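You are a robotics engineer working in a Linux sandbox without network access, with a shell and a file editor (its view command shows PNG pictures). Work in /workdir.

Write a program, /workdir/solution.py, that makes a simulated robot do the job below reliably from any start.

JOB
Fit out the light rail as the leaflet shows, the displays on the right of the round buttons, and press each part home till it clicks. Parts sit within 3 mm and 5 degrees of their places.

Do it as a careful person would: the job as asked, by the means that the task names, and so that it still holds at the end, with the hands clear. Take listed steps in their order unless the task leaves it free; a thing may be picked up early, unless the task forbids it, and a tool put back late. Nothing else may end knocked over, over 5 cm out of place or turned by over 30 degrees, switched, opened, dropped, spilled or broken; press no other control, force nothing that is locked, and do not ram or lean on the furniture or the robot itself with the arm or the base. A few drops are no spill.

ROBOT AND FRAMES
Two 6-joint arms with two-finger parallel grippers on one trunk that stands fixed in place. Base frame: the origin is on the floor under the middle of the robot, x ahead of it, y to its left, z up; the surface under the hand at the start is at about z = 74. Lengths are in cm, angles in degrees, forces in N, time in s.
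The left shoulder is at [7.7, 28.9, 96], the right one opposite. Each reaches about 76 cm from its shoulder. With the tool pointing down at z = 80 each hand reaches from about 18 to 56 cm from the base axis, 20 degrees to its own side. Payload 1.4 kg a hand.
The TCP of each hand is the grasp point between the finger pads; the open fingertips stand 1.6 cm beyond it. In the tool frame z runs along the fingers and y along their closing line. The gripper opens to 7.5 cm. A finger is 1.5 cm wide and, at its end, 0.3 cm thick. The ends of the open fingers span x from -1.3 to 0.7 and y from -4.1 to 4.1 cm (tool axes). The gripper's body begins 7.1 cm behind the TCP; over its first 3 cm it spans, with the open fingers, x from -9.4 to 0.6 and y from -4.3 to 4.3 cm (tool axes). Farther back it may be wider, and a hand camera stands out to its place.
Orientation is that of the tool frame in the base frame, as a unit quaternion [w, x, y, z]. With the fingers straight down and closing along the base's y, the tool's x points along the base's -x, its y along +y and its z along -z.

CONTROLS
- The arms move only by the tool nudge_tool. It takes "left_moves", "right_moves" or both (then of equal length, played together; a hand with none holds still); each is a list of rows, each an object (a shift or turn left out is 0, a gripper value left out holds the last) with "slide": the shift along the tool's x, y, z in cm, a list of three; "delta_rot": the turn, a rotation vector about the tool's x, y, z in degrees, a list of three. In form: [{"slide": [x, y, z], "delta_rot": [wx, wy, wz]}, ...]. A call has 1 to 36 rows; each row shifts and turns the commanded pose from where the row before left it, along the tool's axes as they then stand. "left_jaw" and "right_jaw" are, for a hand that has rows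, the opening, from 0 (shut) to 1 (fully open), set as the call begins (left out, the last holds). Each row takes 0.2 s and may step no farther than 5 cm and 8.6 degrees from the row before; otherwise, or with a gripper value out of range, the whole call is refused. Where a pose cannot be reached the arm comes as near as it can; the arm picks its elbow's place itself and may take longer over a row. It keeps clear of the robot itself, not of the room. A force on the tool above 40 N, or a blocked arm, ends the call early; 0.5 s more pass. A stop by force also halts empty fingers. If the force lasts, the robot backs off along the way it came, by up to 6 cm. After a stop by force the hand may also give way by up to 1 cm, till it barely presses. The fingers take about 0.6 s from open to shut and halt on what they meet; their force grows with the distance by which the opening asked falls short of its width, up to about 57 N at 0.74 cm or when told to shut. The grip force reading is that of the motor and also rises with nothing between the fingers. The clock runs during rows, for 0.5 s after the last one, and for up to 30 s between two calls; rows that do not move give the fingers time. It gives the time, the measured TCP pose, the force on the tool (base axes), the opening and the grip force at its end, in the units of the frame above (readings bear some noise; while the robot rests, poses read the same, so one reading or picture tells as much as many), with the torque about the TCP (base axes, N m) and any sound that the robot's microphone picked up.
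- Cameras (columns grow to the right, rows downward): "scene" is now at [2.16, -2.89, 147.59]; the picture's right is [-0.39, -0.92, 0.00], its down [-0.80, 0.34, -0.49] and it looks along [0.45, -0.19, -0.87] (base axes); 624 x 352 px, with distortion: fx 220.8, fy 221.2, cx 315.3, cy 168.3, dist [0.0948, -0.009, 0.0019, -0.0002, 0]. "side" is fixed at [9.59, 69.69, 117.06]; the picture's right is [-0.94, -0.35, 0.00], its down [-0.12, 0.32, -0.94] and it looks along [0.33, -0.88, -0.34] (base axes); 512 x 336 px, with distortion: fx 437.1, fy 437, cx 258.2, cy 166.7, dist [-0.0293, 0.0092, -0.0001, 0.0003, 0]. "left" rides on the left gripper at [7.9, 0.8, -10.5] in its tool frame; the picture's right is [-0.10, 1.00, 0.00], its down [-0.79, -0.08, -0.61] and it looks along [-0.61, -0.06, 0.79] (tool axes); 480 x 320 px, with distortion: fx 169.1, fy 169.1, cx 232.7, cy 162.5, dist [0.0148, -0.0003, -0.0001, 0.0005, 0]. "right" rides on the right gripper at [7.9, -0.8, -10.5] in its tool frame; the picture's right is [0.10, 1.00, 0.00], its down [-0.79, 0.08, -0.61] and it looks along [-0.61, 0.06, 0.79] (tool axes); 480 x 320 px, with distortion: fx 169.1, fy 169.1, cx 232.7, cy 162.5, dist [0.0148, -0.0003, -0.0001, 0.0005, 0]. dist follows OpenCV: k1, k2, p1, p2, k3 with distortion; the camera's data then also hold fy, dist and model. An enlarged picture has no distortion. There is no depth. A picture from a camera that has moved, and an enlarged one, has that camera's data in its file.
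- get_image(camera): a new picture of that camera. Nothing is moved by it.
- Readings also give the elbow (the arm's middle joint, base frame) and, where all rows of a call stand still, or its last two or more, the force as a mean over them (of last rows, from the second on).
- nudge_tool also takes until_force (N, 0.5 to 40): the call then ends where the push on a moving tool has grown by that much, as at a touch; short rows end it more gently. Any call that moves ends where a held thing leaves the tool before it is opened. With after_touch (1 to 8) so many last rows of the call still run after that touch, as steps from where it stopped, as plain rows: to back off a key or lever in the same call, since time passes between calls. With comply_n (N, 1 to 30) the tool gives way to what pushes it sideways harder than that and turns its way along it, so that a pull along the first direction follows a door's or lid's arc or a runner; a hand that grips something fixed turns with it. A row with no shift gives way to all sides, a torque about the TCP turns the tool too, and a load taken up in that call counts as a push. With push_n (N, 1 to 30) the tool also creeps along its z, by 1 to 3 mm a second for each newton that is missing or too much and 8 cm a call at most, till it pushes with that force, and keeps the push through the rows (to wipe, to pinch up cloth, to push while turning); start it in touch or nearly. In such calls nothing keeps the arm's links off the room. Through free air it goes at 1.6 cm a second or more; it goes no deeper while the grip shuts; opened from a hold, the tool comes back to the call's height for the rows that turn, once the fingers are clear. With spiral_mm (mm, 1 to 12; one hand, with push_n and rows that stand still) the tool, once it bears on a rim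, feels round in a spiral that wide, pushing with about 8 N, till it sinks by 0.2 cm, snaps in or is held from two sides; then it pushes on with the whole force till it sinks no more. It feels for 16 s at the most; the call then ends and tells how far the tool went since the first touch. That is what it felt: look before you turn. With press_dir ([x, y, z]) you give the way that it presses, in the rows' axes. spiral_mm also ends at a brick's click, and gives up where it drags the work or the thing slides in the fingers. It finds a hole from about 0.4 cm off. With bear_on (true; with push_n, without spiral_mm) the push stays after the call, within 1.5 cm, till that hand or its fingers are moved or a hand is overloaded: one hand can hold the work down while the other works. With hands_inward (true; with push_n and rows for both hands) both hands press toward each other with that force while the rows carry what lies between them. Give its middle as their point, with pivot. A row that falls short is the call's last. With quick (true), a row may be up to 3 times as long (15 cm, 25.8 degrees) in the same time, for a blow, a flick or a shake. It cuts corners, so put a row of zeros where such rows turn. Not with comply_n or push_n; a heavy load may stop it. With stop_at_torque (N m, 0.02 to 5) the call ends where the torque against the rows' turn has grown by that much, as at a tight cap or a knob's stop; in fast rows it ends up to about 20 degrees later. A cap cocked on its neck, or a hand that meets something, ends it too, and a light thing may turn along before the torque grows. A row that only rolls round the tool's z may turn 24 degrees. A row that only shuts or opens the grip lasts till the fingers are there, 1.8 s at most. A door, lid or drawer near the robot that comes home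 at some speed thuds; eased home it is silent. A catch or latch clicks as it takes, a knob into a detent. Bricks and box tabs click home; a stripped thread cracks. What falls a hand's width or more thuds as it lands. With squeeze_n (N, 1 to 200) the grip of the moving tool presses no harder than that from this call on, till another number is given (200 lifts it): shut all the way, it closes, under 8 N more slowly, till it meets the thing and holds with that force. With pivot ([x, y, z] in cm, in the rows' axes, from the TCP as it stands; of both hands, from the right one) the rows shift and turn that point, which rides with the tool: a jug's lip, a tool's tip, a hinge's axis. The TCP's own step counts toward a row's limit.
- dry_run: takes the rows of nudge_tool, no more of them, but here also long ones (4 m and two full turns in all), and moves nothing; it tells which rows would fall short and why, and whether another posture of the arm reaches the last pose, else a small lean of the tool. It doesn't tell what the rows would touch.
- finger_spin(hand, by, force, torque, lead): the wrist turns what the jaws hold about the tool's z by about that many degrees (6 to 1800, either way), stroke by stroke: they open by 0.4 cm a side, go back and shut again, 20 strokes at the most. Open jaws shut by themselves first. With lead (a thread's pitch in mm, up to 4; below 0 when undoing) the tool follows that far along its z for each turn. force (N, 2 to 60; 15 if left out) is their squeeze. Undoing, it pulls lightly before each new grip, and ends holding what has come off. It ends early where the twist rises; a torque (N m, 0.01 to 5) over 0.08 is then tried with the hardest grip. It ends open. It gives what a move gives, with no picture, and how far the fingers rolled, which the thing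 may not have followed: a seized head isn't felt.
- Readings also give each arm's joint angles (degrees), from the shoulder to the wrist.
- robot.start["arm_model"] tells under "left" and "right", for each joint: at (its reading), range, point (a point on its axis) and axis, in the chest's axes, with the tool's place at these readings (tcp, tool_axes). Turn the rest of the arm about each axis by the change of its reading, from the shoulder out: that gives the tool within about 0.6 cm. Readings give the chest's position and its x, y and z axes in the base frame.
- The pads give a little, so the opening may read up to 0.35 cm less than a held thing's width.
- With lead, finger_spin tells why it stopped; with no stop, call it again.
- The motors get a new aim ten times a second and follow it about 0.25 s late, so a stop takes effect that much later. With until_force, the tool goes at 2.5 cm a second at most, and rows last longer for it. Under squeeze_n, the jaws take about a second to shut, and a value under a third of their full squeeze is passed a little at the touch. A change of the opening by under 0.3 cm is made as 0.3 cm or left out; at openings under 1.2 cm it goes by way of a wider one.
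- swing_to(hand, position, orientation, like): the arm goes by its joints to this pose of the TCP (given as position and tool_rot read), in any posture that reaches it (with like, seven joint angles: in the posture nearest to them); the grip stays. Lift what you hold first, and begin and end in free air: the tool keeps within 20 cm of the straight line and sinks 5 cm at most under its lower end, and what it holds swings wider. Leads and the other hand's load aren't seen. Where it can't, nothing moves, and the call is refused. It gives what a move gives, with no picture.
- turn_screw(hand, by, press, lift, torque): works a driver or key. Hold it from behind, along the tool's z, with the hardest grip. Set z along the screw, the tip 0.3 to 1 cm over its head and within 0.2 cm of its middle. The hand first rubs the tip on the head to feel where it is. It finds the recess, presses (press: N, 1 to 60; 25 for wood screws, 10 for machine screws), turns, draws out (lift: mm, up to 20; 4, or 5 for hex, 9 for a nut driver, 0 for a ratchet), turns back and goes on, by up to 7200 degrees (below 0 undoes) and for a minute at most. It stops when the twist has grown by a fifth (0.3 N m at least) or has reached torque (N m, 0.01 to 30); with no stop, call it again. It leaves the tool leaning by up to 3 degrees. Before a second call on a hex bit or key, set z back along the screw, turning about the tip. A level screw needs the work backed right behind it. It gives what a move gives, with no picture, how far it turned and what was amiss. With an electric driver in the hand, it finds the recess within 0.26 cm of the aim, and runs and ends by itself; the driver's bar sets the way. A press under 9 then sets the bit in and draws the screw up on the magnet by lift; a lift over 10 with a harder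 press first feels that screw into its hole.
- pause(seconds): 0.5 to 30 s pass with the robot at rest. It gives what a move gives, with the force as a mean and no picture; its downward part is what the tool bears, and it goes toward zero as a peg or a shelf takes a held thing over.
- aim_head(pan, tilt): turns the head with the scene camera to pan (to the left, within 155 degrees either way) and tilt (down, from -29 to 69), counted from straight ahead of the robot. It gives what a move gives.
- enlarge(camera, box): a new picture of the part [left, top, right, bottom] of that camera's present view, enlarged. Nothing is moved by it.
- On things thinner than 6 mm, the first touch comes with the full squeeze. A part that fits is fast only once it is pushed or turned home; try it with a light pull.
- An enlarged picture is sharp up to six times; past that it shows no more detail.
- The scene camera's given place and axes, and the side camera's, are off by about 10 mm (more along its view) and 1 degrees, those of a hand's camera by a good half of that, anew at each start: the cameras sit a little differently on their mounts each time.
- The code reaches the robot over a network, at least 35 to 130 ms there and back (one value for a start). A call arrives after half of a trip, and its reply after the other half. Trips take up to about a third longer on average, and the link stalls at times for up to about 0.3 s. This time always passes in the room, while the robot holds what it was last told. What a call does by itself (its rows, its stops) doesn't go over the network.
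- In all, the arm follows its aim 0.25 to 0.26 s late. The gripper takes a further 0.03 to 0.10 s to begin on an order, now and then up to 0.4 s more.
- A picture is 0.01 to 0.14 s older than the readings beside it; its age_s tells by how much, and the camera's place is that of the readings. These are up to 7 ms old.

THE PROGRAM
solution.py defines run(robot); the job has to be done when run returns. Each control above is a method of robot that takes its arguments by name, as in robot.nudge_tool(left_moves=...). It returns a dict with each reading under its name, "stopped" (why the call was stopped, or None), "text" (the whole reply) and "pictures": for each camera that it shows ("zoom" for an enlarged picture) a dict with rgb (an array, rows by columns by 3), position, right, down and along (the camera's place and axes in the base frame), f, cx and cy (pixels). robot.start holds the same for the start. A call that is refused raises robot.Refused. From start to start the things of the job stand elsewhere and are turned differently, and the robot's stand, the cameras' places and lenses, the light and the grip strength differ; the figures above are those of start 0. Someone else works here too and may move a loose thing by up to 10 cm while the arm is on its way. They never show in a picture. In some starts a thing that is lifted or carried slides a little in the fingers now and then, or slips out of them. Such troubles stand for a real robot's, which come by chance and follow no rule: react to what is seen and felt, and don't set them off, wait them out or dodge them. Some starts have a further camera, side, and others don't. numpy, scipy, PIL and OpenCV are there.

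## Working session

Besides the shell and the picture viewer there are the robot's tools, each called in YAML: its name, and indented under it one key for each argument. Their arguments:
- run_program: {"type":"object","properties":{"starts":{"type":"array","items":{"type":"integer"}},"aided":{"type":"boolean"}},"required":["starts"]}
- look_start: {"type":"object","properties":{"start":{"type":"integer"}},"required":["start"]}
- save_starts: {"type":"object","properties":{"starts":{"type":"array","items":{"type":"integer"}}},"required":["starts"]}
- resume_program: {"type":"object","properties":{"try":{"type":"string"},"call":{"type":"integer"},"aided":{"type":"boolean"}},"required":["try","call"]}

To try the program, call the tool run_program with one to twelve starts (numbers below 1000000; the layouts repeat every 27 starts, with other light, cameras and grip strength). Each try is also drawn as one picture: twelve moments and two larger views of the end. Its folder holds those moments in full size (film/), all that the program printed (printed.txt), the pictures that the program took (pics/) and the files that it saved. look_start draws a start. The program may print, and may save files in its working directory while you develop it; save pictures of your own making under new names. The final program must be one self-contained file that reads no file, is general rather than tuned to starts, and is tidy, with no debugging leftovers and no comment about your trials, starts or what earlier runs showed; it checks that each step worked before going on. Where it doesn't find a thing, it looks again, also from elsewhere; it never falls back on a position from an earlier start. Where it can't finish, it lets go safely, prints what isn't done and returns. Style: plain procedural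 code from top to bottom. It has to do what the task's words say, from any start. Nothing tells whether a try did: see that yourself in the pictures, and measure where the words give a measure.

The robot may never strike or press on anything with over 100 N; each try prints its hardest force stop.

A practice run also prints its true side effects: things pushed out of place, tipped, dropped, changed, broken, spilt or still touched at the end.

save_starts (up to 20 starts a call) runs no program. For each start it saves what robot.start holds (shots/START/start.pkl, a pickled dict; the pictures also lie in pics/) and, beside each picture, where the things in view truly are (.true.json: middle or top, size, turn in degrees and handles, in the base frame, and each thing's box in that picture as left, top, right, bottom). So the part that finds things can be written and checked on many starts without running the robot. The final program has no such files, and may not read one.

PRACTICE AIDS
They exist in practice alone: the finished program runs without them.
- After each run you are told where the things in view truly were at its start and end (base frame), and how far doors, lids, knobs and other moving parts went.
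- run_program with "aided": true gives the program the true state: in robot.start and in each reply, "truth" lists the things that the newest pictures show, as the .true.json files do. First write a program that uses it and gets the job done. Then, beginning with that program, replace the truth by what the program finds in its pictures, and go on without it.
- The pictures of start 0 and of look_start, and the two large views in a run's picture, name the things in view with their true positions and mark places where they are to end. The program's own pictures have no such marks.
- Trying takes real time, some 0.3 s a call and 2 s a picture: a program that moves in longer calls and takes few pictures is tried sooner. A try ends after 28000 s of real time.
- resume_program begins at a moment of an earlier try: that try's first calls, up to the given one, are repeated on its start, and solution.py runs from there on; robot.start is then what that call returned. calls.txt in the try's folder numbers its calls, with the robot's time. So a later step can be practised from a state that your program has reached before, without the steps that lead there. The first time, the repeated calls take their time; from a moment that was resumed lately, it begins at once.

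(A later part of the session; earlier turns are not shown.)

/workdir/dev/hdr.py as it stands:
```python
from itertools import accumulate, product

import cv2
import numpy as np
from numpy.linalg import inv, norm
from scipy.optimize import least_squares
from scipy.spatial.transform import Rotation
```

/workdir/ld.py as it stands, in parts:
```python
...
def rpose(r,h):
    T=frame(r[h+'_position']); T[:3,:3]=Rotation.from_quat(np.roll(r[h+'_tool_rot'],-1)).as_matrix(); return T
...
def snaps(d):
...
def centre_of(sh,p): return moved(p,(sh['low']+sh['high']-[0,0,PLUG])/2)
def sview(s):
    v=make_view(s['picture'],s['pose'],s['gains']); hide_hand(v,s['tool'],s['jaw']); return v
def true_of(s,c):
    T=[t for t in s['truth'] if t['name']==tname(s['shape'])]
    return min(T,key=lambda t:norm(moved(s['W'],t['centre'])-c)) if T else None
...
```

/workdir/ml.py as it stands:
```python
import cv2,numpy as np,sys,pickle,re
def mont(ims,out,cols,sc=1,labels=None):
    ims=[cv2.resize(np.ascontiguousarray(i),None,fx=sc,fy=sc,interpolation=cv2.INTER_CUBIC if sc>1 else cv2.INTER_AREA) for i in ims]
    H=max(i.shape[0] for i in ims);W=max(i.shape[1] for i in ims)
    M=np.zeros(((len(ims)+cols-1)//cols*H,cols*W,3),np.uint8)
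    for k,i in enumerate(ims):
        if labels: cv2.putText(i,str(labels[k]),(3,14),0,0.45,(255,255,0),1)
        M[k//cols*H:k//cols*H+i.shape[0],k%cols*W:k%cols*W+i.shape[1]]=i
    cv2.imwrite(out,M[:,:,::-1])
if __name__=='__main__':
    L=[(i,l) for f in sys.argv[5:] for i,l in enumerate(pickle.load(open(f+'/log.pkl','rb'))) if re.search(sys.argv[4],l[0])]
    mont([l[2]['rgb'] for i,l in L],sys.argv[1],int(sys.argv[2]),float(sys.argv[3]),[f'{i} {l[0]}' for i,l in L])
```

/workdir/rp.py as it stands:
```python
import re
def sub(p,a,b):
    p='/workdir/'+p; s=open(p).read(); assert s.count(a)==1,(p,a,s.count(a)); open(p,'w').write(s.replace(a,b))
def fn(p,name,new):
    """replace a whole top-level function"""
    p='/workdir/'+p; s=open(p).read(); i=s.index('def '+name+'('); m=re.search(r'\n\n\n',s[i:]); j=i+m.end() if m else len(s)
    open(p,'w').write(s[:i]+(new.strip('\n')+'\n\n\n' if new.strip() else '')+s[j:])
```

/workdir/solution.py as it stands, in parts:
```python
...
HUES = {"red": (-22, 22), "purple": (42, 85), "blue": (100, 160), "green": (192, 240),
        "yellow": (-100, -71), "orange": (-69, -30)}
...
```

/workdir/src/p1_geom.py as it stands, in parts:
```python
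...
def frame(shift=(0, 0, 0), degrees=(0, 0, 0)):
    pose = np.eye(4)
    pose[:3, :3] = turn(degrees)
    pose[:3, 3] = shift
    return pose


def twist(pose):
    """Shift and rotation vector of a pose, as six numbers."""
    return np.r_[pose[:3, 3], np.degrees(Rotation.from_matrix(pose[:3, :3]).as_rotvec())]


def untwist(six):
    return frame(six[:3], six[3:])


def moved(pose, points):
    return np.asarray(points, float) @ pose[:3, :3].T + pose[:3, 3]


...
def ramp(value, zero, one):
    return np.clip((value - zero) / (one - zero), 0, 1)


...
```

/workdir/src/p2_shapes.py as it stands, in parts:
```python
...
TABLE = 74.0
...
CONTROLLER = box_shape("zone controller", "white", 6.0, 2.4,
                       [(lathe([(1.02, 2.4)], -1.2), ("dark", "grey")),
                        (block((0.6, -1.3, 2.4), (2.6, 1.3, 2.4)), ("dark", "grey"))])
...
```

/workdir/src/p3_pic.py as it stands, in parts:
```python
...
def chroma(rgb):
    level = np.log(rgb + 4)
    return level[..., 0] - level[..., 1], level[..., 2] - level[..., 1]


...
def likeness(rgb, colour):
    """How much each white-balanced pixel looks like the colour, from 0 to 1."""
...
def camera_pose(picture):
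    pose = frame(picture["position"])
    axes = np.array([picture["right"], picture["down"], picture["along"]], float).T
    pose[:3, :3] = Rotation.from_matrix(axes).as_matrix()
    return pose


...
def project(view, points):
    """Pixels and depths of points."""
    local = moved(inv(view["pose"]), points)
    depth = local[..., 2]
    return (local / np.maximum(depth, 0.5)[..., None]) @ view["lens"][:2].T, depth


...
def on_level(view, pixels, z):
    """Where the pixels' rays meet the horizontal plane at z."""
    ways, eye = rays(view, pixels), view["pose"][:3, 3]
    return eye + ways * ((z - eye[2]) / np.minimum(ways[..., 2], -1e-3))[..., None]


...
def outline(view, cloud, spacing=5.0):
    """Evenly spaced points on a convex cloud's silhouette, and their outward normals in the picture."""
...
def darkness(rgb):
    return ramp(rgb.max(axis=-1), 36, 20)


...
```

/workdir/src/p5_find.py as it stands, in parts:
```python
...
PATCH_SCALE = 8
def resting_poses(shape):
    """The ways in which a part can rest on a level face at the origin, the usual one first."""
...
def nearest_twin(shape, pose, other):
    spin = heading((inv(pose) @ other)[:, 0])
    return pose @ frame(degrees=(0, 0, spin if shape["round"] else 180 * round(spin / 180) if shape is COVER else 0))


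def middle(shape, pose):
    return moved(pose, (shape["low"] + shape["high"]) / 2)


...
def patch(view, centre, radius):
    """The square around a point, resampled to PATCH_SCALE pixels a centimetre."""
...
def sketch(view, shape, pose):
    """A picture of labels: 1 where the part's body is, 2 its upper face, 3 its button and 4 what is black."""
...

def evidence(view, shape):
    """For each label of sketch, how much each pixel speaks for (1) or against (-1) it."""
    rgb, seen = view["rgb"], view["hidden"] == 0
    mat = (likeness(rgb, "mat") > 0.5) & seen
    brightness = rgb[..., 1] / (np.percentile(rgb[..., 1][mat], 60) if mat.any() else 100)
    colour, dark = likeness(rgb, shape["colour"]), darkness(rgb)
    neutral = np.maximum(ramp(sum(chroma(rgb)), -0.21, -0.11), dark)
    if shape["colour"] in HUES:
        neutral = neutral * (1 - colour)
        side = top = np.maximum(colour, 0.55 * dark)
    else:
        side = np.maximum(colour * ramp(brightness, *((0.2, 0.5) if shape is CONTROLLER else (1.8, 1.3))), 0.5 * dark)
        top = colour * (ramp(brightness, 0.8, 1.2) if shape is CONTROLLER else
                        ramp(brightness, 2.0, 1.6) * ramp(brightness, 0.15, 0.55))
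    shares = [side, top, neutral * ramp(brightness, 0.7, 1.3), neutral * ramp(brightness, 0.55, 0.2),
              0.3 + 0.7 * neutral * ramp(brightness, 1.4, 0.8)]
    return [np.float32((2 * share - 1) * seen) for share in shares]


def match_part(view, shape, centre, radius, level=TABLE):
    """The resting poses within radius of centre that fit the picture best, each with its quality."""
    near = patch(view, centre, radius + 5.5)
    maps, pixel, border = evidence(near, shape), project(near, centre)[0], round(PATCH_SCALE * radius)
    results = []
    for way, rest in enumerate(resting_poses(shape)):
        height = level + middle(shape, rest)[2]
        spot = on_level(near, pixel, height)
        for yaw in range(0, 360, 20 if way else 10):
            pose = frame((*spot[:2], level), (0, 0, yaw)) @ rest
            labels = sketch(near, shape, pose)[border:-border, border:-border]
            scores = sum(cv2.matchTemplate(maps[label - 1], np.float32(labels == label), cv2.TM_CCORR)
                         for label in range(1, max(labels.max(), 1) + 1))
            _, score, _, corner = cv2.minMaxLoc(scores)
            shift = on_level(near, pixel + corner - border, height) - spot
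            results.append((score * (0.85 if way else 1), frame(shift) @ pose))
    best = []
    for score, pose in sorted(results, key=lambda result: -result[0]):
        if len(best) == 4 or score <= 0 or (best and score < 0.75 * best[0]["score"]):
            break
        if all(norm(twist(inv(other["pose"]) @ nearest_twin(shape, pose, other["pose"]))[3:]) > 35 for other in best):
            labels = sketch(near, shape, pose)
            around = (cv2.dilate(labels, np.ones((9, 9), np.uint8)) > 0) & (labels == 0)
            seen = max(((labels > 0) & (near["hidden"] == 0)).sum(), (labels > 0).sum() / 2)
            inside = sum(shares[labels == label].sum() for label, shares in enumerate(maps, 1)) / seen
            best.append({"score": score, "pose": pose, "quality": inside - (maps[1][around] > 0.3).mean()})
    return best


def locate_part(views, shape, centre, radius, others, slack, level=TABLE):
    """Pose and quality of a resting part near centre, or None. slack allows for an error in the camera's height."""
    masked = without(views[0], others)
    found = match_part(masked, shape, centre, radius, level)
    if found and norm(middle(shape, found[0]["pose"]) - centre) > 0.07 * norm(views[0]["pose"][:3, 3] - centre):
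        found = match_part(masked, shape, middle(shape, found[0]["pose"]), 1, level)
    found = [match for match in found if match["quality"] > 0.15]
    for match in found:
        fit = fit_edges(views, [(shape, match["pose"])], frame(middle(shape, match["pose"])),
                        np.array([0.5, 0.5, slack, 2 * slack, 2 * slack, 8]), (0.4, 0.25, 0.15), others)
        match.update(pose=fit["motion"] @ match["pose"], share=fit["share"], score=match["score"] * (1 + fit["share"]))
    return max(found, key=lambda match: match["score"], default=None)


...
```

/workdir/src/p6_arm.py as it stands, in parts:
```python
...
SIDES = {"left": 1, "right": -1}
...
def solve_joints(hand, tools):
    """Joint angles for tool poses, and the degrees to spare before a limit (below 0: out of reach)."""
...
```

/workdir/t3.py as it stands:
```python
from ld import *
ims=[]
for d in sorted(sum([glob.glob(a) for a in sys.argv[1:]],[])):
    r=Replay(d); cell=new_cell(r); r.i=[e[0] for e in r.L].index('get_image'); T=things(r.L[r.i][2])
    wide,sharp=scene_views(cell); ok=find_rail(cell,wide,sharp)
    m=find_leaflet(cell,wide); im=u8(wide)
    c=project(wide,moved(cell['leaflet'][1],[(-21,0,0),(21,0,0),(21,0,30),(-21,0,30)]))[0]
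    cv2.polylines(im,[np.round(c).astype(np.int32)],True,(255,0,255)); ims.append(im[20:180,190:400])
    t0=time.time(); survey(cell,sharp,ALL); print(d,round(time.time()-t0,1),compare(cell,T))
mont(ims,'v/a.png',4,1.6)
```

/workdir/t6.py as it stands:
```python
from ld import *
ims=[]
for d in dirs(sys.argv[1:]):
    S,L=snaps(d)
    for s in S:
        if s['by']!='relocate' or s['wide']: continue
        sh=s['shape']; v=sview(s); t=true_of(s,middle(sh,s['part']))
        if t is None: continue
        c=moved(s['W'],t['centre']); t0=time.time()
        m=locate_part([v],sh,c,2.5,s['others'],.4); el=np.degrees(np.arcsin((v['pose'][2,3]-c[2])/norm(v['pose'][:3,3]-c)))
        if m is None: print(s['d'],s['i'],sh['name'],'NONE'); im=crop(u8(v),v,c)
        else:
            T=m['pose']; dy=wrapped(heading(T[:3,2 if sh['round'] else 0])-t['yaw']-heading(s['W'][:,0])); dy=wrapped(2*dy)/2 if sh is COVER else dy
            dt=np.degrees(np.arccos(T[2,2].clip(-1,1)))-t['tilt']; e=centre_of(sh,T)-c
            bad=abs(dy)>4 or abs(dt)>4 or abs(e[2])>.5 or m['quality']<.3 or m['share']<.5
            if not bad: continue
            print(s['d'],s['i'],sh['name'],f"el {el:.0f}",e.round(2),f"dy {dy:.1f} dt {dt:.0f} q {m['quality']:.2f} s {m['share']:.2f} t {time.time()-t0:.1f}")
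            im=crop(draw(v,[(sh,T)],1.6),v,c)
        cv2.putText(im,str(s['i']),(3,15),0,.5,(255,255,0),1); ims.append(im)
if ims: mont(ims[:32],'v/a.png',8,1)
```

View /workdir/v/a.png

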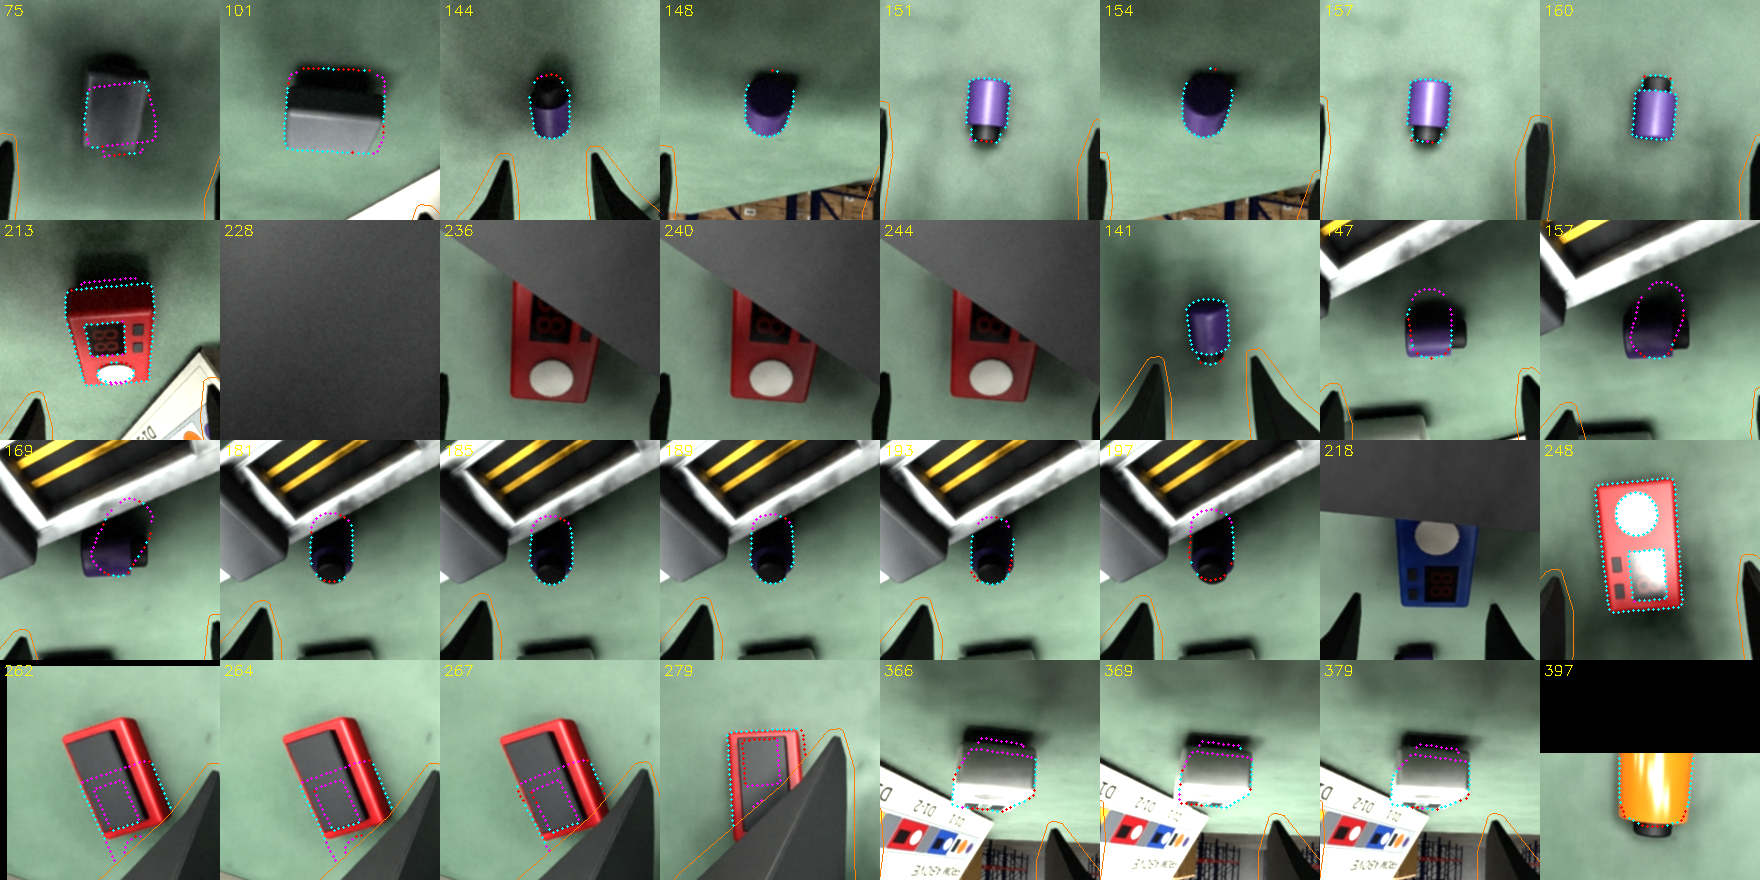

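```bash
cd /workdir; python - <<'EOF'
from rp import *
fn('src/p5_find.py','evidence','''
def edge_directions(image, faint):
    """Two maps that hold cosine and sine of twice each edge's direction, faded where it is faint."""
    across, down = (cv2.Sobel(image, cv2.CV_32F, *order, scale=0.125) for order in ((1, 0), (0, 1)))
    energy = (across ** 2 + down ** 2).sum(axis=2) + faint ** 2
    return [(across ** 2 - down ** 2).sum(axis=2) / energy, (2 * across * down).sum(axis=2) / energy]


def templates(labels):
    """What is compared with the maps of evidence: each label's area, and the edges."""
    faces = np.dstack([labels > 0, labels > 2]).astype(np.float32)
    edges = edge_directions(cv2.GaussianBlur(faces, (0, 0), 0.8), 0.2)
    return [np.float32(labels == label) for label in range(1, 6)] + [2.5 * edge for edge in edges]


def evidence(view, shape):
    """For each label of sketch, how much each pixel speaks for (1) or against (-1) it; and the sharp edges."""
    rgb, seen = view["rgb"], view["hidden"] == 0
    mat = (likeness(rgb, "mat") > 0.5) & seen
    brightness = rgb[..., 1] / (np.percentile(rgb[..., 1][mat], 60) if mat.any() else 100)
    colour, dark = likeness(rgb, shape["colour"]), darkness(rgb)
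    neutral = ramp(sum(chroma(rgb)), -0.21, -0.11) * (1 - dark)
    if shape["colour"] in HUES:
        neutral = neutral * (1 - colour)
        side = top = np.maximum(colour, 0.5 * dark)
    else:
        side = np.maximum(colour * ramp(brightness, *((0.2, 0.5) if shape is CONTROLLER else (1.8, 1.3))), 0.5 * dark)
        top = colour * (ramp(brightness, 0.8, 1.2) if shape is CONTROLLER else
                        ramp(brightness, 2.0, 1.6) * ramp(brightness, 0.15, 0.55))
    shares = [side, top, neutral * ramp(brightness, 0.7, 1.3), neutral * ramp(brightness, 1.0, 0.7) + 0.6 * dark,
              0.3 + 0.7 * (neutral * ramp(brightness, 1.4, 0.8) + dark)]
    sharp = np.log(rgb + 15) - cv2.GaussianBlur(np.log(rgb + 15), (0, 0), 2.5) * 0.8
    return [np.float32(map * seen) for map in [2 * share - 1 for share in shares] + edge_directions(sharp, 0.06)]
''')
fn('src/p5_find.py','match_part','''
def match_part(view, shape, centre, radius, level=TABLE):
    """The resting poses within radius of centre that fit the picture best, each with its score and quality."""
    near = patch(view, centre, radius + 5)
    maps, pixel, border = evidence(near, shape), project(near, centre)[0], round(PATCH_SCALE * radius)
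    results = []
    for way, rest in enumerate(resting_poses(shape)):
        height = level + middle(shape, rest)[2]
        spot = on_level(near, pixel, height)
        for yaw in range(0, 1 if way and shape["round"] else 360, 12):
            pose = frame((*spot[:2], level), (0, 0, yaw)) @ rest
            labels = sketch(near, shape, pose)[border:-border, border:-border]
            scores = sum(cv2.matchTemplate(*pair, cv2.TM_CCORR) for pair in zip(maps, templates(labels)))
            _, score, _, corner = cv2.minMaxLoc(scores)
            shift = on_level(near, pixel + corner - border, height) - spot
            results.append((score * (0.85 if way else 1), frame(shift) @ pose))
    best = []
    for score, pose in sorted(results, key=lambda result: -result[0]):
        if len(best) == 5 or score <= 0 or (best and score < 0.7 * best[0]["score"]):
            break
        if all(norm(twist(inv(other["pose"]) @ nearest_twin(shape, pose, other["pose"]))[3:]) > 30 for other in best):
            labels = sketch(near, shape, pose)
            around = (cv2.dilate(labels, np.ones((9, 9), np.uint8)) > 0) & (labels == 0)
            seen = max(((labels > 0) & (near["hidden"] == 0)).sum(), (labels > 0).sum() / 2)
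            inside = sum(maps[label - 1][labels == label].sum() for label in range(1, 6)) / seen
            best.append({"score": score, "pose": pose, "quality": inside - (maps[1][around] > 0.3).mean()})
    return best
''')
sub('src/p5_find.py','''score=match["score"] * (1 + fit["share"]))''','''score=match["score"] * (0.2 + fit["share"]))''')
sub('src/p5_find.py','''match["quality"] > 0.15]''','''match["quality"] > 0.08]''')
sub('t6.py',"bad=abs(dy)>4 or","bad=(abs(dy)>4 and (not sh['round'] or m['share']<.8)) or")
EOF
OMP_NUM_THREADS=1 python t6.py '008_*' | grep -v NONE; cp v/a.png v/b.png;  OMP_NUM_THREADS=1 python t3.py 'runs/007_*'
```

```text
008_start5 75 blank cover el 66 [ 0.24  0.25 -0.46] dy -0.2 dt 180 q 0.54 s 0.54 t 1.1
008_start5 101 blank cover el 35 [-1.02 -0.34  0.63] dy -84.2 dt 90 q 0.27 s 0.60 t 1.1
008_start5 148 end terminator el 24 [ 0.26 -0.21 -0.17] dy 91.1 dt 0 q 0.22 s 1.00 t 0.2
008_start5 154 end terminator el 25 [ 0.4  -0.26 -0.1 ] dy 91.1 dt 0 q 0.26 s 0.90 t 0.2
008_start5 213 red module el 37 [-0.02  0.32  0.62] dy -0.1 dt 1 q 0.48 s 0.74 t 1.0
008_start5 228 red module el 43 [2.59 1.94 2.  ] dy -174.4 dt 90 q 0.33 s 0.00 t 1.8
008_start5 236 red module el 63 [-2.52 -0.96  1.93] dy 131.4 dt 90 q 0.37 s 0.11 t 1.9
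008_start5 240 red module el 63 [-1.29 -0.23  2.14] dy 39.1 dt 90 q 0.14 s 0.34 t 1.9
008_start5 244 red module el 63 [-1.3  -0.21  2.13] dy 27.1 dt 90 q 0.17 s 0.31 t 1.9
008_start9 101 blank cover el 63 [0.06 0.15 0.09] dy 0.1 dt 180 q 0.77 s 0.64 t 1.1
008_start9 144 end terminator el 43 [0.28 0.18 0.1 ] dy -0.0 dt 0 q 0.28 s 0.70 t 0.2
008_start9 157 end terminator el 45 [0.28 0.2  0.16] dy 20.4 dt -0 q 0.24 s 0.71 t 0.3
008_start9 169 end terminator el 46 [0.17 0.11 0.08] dy 68.0 dt -0 q 0.31 s 0.69 t 0.2
008_start9 218 blue module el 55 [-4.14  0.35  1.96] dy -54.8 dt 90 q 0.23 s 0.18 t 1.9
008_start9 248 red module el 86 [-0.33  0.43  0.72] dy 0.3 dt 0 q 0.46 s 0.99 t 1.1
008_start9 262 red module el 61 [-0.54 -0.32 -0.39] dy 179.9 dt -0 q 0.67 s 1.00 t 1.0
008_start9 264 red module el 61 [-0.54 -0.32 -0.39] dy 179.8 dt -0 q 0.67 s 1.00 t 1.1
008_start9 267 red module el 61 [-0.62 -0.25 -0.36] dy 179.6 dt -0 q 0.65 s 1.00 t 1.1
008_start9 279 red module el 80 [-0.74 -0.21 -0.51] dy 180.0 dt -0 q 0.75 s 1.00 t 1.1
008_start9 366 zone controller el 16 [ 0.37  1.52 -0.06] dy -4.2 dt 0 q 0.39 s 0.46 t 1.9
008_start9 369 zone controller el 15 [ 0.5   2.17 -0.06] dy -6.7 dt 0 q 0.29 s 0.40 t 1.8
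008_start9 379 zone controller el 15 [ 0.82  2.78 -0.02] dy -9.5 dt 0 q 0.36 s 0.38 t 1.8
008_start9 397 beacon el 87 [-0.45 -0.3  -0.55] dy 90.3 dt -0 q 0.34 s 0.81 t 0.2
008_start9 401 beacon el 75 [-0.71 -0.61 -0.55] dy 90.7 dt -0 q 0.38 s 0.75 t 0.2
008_start9 405 beacon el 51 [-1.09 -0.39 -0.06] dy 84.8 dt 0 q 0.31 s 0.61 t 0.2
008_start9 409 beacon el 51 [-1.02 -0.43 -0.15] dy 85.5 dt 0 q 0.31 s 0.61 t 0.2
008_start9 413 beacon el 51 [-1.13 -0.35 -0.02] dy 84.1 dt 0 q 0.32 s 0.58 t 0.2
runs/007_start11 20.4 (11, array([-0.,  0., -0.]), ['beacon [-0.3 -0.2  0.1] yaw 11 tilt 0 q 0.29 s 0.57', 'blank cover [-37.7 -19.    0. ] yaw -79 tilt 180 q 0.60 s 0.56'])
runs/007_start12 21.0 (11, array([ 1.6, -0.6, -0. ]), ['blank cover [-15.   -3.4   0.4] yaw 17 tilt 90 q 0.64 s 0.49'])
runs/007_start3 29.3 (11, array([ 0.9, -1.2, -0. ]), ['beacon [ 29.7 -93.6   0.1] yaw -27 tilt 0 q 0.74 s 0.59', 'end terminator [-0.1  0.   0.1] yaw 91 tilt -0 q 0.55 s 0.81'])
runs/007_start5 23.3 (11, array([ 0.9,  1.7, -0. ]), [])
runs/007_start6 27.3 (11, array([-0.8,  0.2, -0. ]), ['blank cover [-18.3  10.2   0.4] yaw 34 tilt 90 q 0.67 s 0.47'])
runs/007_start7 23.2 (11, array([ 0.8, -0.3, -0. ]), [])
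runs/007_start8 27.5 (11, array([-1.1, -0.3, -0. ]), ['beacon [ 36.1 -96.9   0.1] yaw 176 tilt 0 q 0.67 s 0.69'])
runs/007_start9 22.5 (11, array([-0.4, -0.1, -0. ]), [])
```

View /workdir/v/b.png

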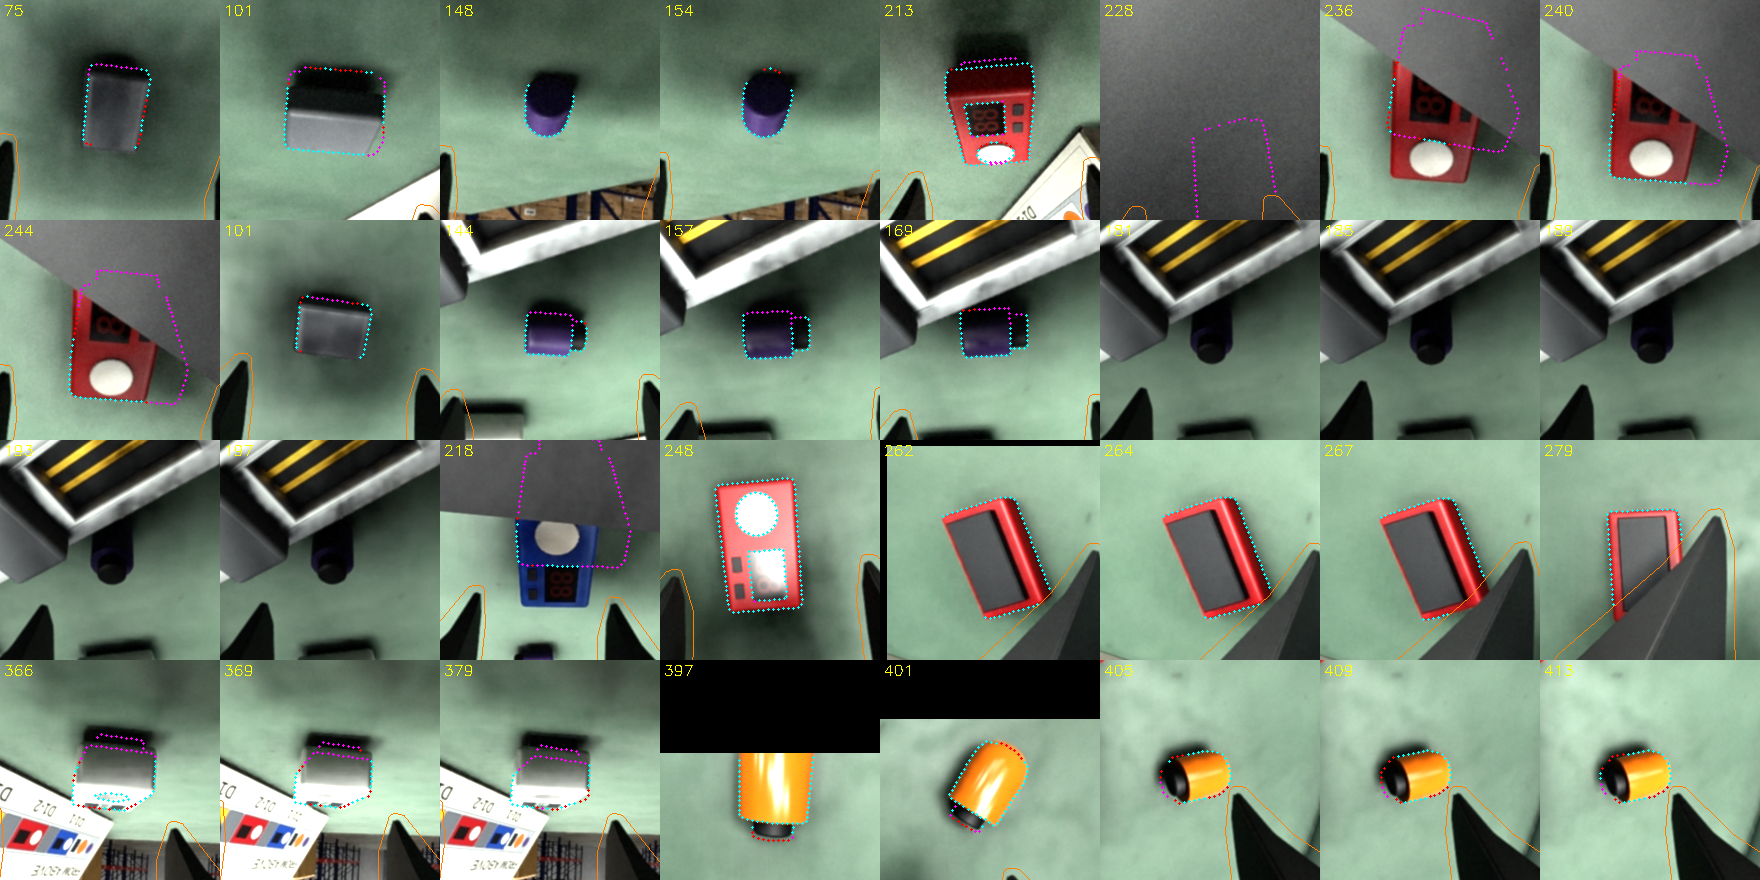

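```bash
cd /workdir; cat > t7.py <<'EOF'
from ld import *
ims=[]
for d,ids in (('runs/008_start9',(382,401)),('runs/008_start5',(151,319))):
    S,L=snaps(d)
    for s in S:
        if not(s['by']=='relocate' and any(abs(s['i']-i)<=1 for i in ids)) or s['wide']: continue
        sh=s['shape']; v=sview(s); t=true_of(s,middle(sh,s['part'])); c=moved(s['W'],t['centre'])
        m=locate_part([v],sh,c,2.5,s['others'],.4); T=m['pose']; print(s['i'],sh['name'],m['share'],centre_of(sh,T)-c)
        u=project(v,centre_of(sh,T))[0]; z=4 if sh is not CONTROLLER else 2.6; A=np.array([[z,0,220-z*u[0]],[0,z,260-z*u[1]],[0,0,1]])
        im=cv2.warpAffine(s['picture']['rgb'],A[:2],(440,520),flags=cv2.INTER_CUBIC); w=dict(v,lens=A@v['lens'])
        for cl in [sh['body'],sh['plug']]+[k[0] for k in sh['marks']]:
            for p in project(w,outline(w,moved(T,cl),9)[0])[0]: cv2.circle(im,tuple(np.round(p).astype(int)),1,(0,255,255),-1)
        ims.append(im)
mont(ims,'v/a.png',4,1)
EOF
OMP_NUM_THREADS=1 python t7.py
```

```text
383 beacon 0.8627450980392157 [-0.165  0.152 -0.096]
401 beacon 0.7457627118644068 [-0.706 -0.607 -0.551]
151 end terminator 0.8888888888888888 [ 0.049  0.123 -0.222]
```

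View /workdir/v/a.png

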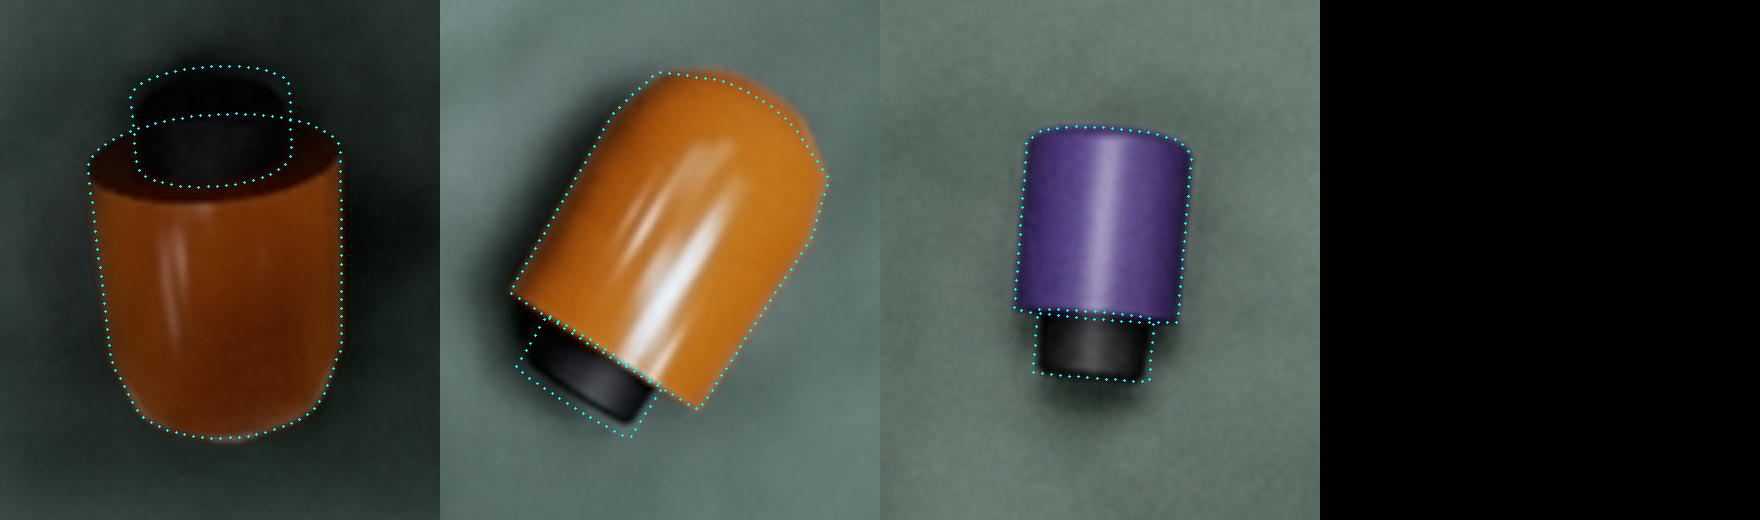

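```bash
cd /workdir; awk -F'[][]' '$2>=72 && $2<=97' runs/008_start9/out.txt | cut -c1-170; cat > t8.py <<'EOF'
from ld import *
st,L=pickle.load(open('runs/008_start9/log.pkl','rb'))
for i in range(82,97):
    n,k,x=L[i]
    if n=='nudge_tool': print(i+1,x['right_joint angles'],solve_joints('right',rpose(x,'right')),x['right_position'])
print([(j['range']) for j in st['arm_model']['right']['joints']] if 'joints' in st['arm_model']['right'] else st['arm_model']['right'].keys())
# accuracy of plain moves
E=[]
for s in (5,9):
    st,L=pickle.load(open(f'runs/008_start{s}/log.pkl','rb')); last=st
    for n,k,x in L:
        if n=='nudge_tool' and 'push_n' not in k and not x['stopped'] and 'out of reach' not in x['text']+last['text']:
            h='left' if 'left_moves' in k else 'right'; T0=T=rpose(last,h)
            for r in k[h+'_moves']: T=T@frame(r['slide'],r['delta_rot'])
            d=(T-T0)[:3,3]; e=(rpose(x,h)-T)[:3,3]; E.append((norm(d),*e,e@d/(norm(d)+1e-6)))
        if 'left_position' in x: last=x
E=np.array(E)
for a,b in ((-1,.01),(.01,.3),(.3,1),(1,3),(3,10),(10,200)):
    m=(E[:,0]>a)&(E[:,0]<=b); print(a,b,m.sum(),'mean',E[m,1:].mean(0),'sd',E[m,1:].std(0))
EOF
python t8.py
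```

```text
[72] blank cover right 0.00 True [0, 0] [ 31.05 -18.02] [ 47.59 -10.68]
[75]   seen [ 0.07  0.22 -0.15 -0.05  0.02 -0.98] 0.96 0.93
[77]   above [ 0.05 -0.07  1.33 -0.27 -0.47  0.18]
[78]   at [ 0.04 -0.02  0.05  0.13 -0.08  0.17] [0.8, 0.5, 1.4]
[80]   shut 3.91 56.70 [2.3, 0.9, 4.5]
[83]   held [ 0.07  0.   -0.05 -0.01 -3.06 -0.02] 0.74 25
[86]   held [  0.64   0.    -0.46   0.08 -13.43  -0.13] 0.79 45
[86]   rail [-0.05 -0.11  0.14 -0.25 -0.4  -0.13] 0.92 327 off [ -0.01   0.1    7.04   0.02 -13.28  -0.15]
[89]   held [ 0.13  0.   -0.2   0.02 -3.44  0.06] 0.72 41
[89]   rail [ 0.07 -0.04  0.07 -0.03  0.13 -0.04] 0.96 252 off [-0.22 -0.1   2.06 -0.24 -3.91  0.41]
[92]   held [ 0.05 -0.01 -0.07 -0.01 -1.07 -0.1 ] 0.63 36
[92]   rail [-0.13  0.05 -0.01  0.06  0.39 -0.12] 0.68 169 off [-0.   -0.03  1.56 -0.02 -2.47  0.15]
[93]   pushed [ 0.02 -0.29  1.29 -1.2  -1.4   1.26] [1.8, 4.2, 13.1] t: 130.9 / right hand out of reach, approached as far as the arm can: row 10 (row 10: joint 4 at its 
[95]   open t: 132.2 / right joints allow a turn about the tool's z of: [0.0, -60.0]
[97] blank cover right 0.00 True [0, 0] [ 33.29 -39.04] [ 47.57 -20.58]
84 [31.0, 57.9, 0.0, 49.5, 75.4, 93.5, -61.0] (array([30.969, 57.889, 49.523, 75.339, -3.467, 60.975]), np.float64(12.661124340112934)) [48.16, -10.35, 84.79]
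87 [34.8, 74.1, 0.0, 34.0, 82.3, 104.6, -56.9] (array([ 34.796,  74.156,  33.892,  82.406, -14.611,  56.894]), np.float64(5.593666463420618)) [48.28, -10.07, 79.57]
90 [35.5, 80.4, 0.0, 24.0, 88.3, 106.5, -55.3] (array([ 35.552,  79.995,  24.774,  87.888, -16.524,  55.321]), np.float64(0.11155655130511377)) [48.1, -9.99, 78.92]
93 [36.0, 79.3, 0.0, 27.2, 85.7, 108.2, -55.6] (array([ 35.985,  79.17 ,  27.489,  85.508, -18.196,  55.691]), np.float64(2.491996358684389)) [48.34, -9.94, 78.64]
95 [35.7, 81.0, 0.0, 25.4, 85.9, 107.5, -56.0] (array([ 35.676,  80.7  ,  26.004,  85.592, -17.497,  56.136]), np.float64(2.408180237482952)) [48.42, -9.99, 77.84]
96 [35.9, 81.1, 0.0, 23.8, 88.1, 107.5, -55.0] (array([ 35.869,  81.03 ,  23.929,  88.107, -17.455,  55.004]), np.float64(-0.10690782346631522)) [48.07, -9.98, 78.55]
dict_keys(['at', 'range', 'point', 'axis', 'slides', 'tcp', 'tool_axes'])
-1 0.01 117 mean [ 0.005  0.011 -0.026  0.   ] sd [0.109 0.112 0.115 0.   ]
0.01 0.3 30 mean [-0.006  0.01  -0.008 -0.04 ] sd [0.106 0.068 0.143 0.12 ]
0.3 1 19 mean [-0.003 -0.026 -0.005 -0.01 ] sd [0.108 0.094 0.133 0.138]
1 3 67 mean [-0.024  0.008 -0.101 -0.177] sd [0.124 0.095 0.266 0.206]
3 10 107 mean [ 0.016 -0.005 -0.046 -0.113] sd [0.132 0.135 0.279 0.249]
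10 200 72 mean [ 0.008 -0.021  0.118 -0.009] sd [0.192 0.193 0.229 0.158]
```

```bash
cd /workdir; cat > t8.py <<'EOF'
from ld import *
for gain in (1,.5,.3,.15):
  E=[];P=[]
  for s in (5,9):
    st,L=pickle.load(open(f'runs/008_start{s}/log.pkl','rb')); last=st; aim={}
    M={h:inv(rpose(st,h))@camera_pose(st['pictures'][h]) for h in SIDES}
    for n,k,x in L:
        if n=='nudge_tool':
            h='left' if 'left_moves' in k else 'right'; T0=T=aim.get(h,rpose(last,h))
            for r in k[h+'_moves']: T=T@frame(r['slide'],r['delta_rot'])
            d=(T-T0)[:3,3]; e=(rpose(x,h)-T)[:3,3]
            if 'push_n' in k or x['stopped'] or 'out of reach' in x['text']: aim[h]=rpose(x,h)
            else: E.append((norm(d),*e,e@d/(norm(d)+1e-6))); aim[h]=T@untwist(gain*twist(inv(T)@rpose(x,h)))
        if 'left_position' in x: last=x
        elif k.get('camera') in SIDES:
            h=k['camera']; P.append(twist(inv(rpose(last,h))@camera_pose(list(x['pictures'].values())[0])@inv(M[h])))
  E=np.array(E)
  for a,b in ((-1,.01),(.01,1),(1,10),(10,200)):
    m=(E[:,0]>a)&(E[:,0]<=b); print(gain,a,b,m.sum(),'mean',E[m,1:].mean(0),'sd',E[m,1:].std(0))
print(np.std(P,0),np.abs(P).max(0))
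EOF
python t8.py
```

```text
1 -1 0.01 131 mean [ 0.013 -0.002 -0.025  0.   ] sd [0.144 0.156 0.138 0.   ]
1 0.01 1 49 mean [-0.005 -0.004 -0.007 -0.029] sd [0.107 0.081 0.139 0.129]
1 1 10 174 mean [ 0.     0.    -0.067 -0.137] sd [0.13  0.122 0.275 0.236]
1 10 200 74 mean [ 0.01  -0.022  0.122 -0.01 ] sd [0.224 0.191 0.322 0.164]
0.5 -1 0.01 131 mean [ 0.022 -0.005 -0.027  0.   ] sd [0.148 0.161 0.162 0.   ]
0.5 0.01 1 49 mean [ 0.001 -0.007  0.043 -0.113] sd [0.12  0.108 0.162 0.153]
0.5 1 10 174 mean [ 0.009  0.004 -0.074 -0.192] sd [0.129 0.108 0.295 0.222]
0.5 10 200 74 mean [ 0.017 -0.037  0.061 -0.022] sd [0.212 0.214 0.318 0.175]
0.3 -1 0.01 131 mean [ 0.032 -0.008 -0.041  0.   ] sd [0.162 0.169 0.206 0.   ]
0.3 0.01 1 49 mean [ 0.01  -0.009  0.057 -0.131] sd [0.133 0.122 0.175 0.172]
0.3 1 10 174 mean [ 0.016  0.005 -0.083 -0.197] sd [0.132 0.111 0.307 0.229]
0.3 10 200 74 mean [ 0.022 -0.045  0.006 -0.028] sd [0.217 0.237 0.329 0.193]
0.15 -1 0.01 131 mean [ 0.045 -0.011 -0.067  0.   ] sd [0.187 0.191 0.267 0.   ]
0.15 0.01 1 49 mean [ 0.027 -0.015  0.034 -0.121] sd [0.153 0.14  0.213 0.204]
0.15 1 10 174 mean [ 0.03   0.007 -0.109 -0.186] sd [0.15  0.134 0.328 0.267]
0.15 10 200 74 mean [ 0.031 -0.054 -0.05  -0.034] sd [0.232 0.268 0.359 0.219]
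[0.051 0.047 0.024 0.083 0.082 0.061] [0.157 0.159 0.139 0.568 0.273 0.207]
```

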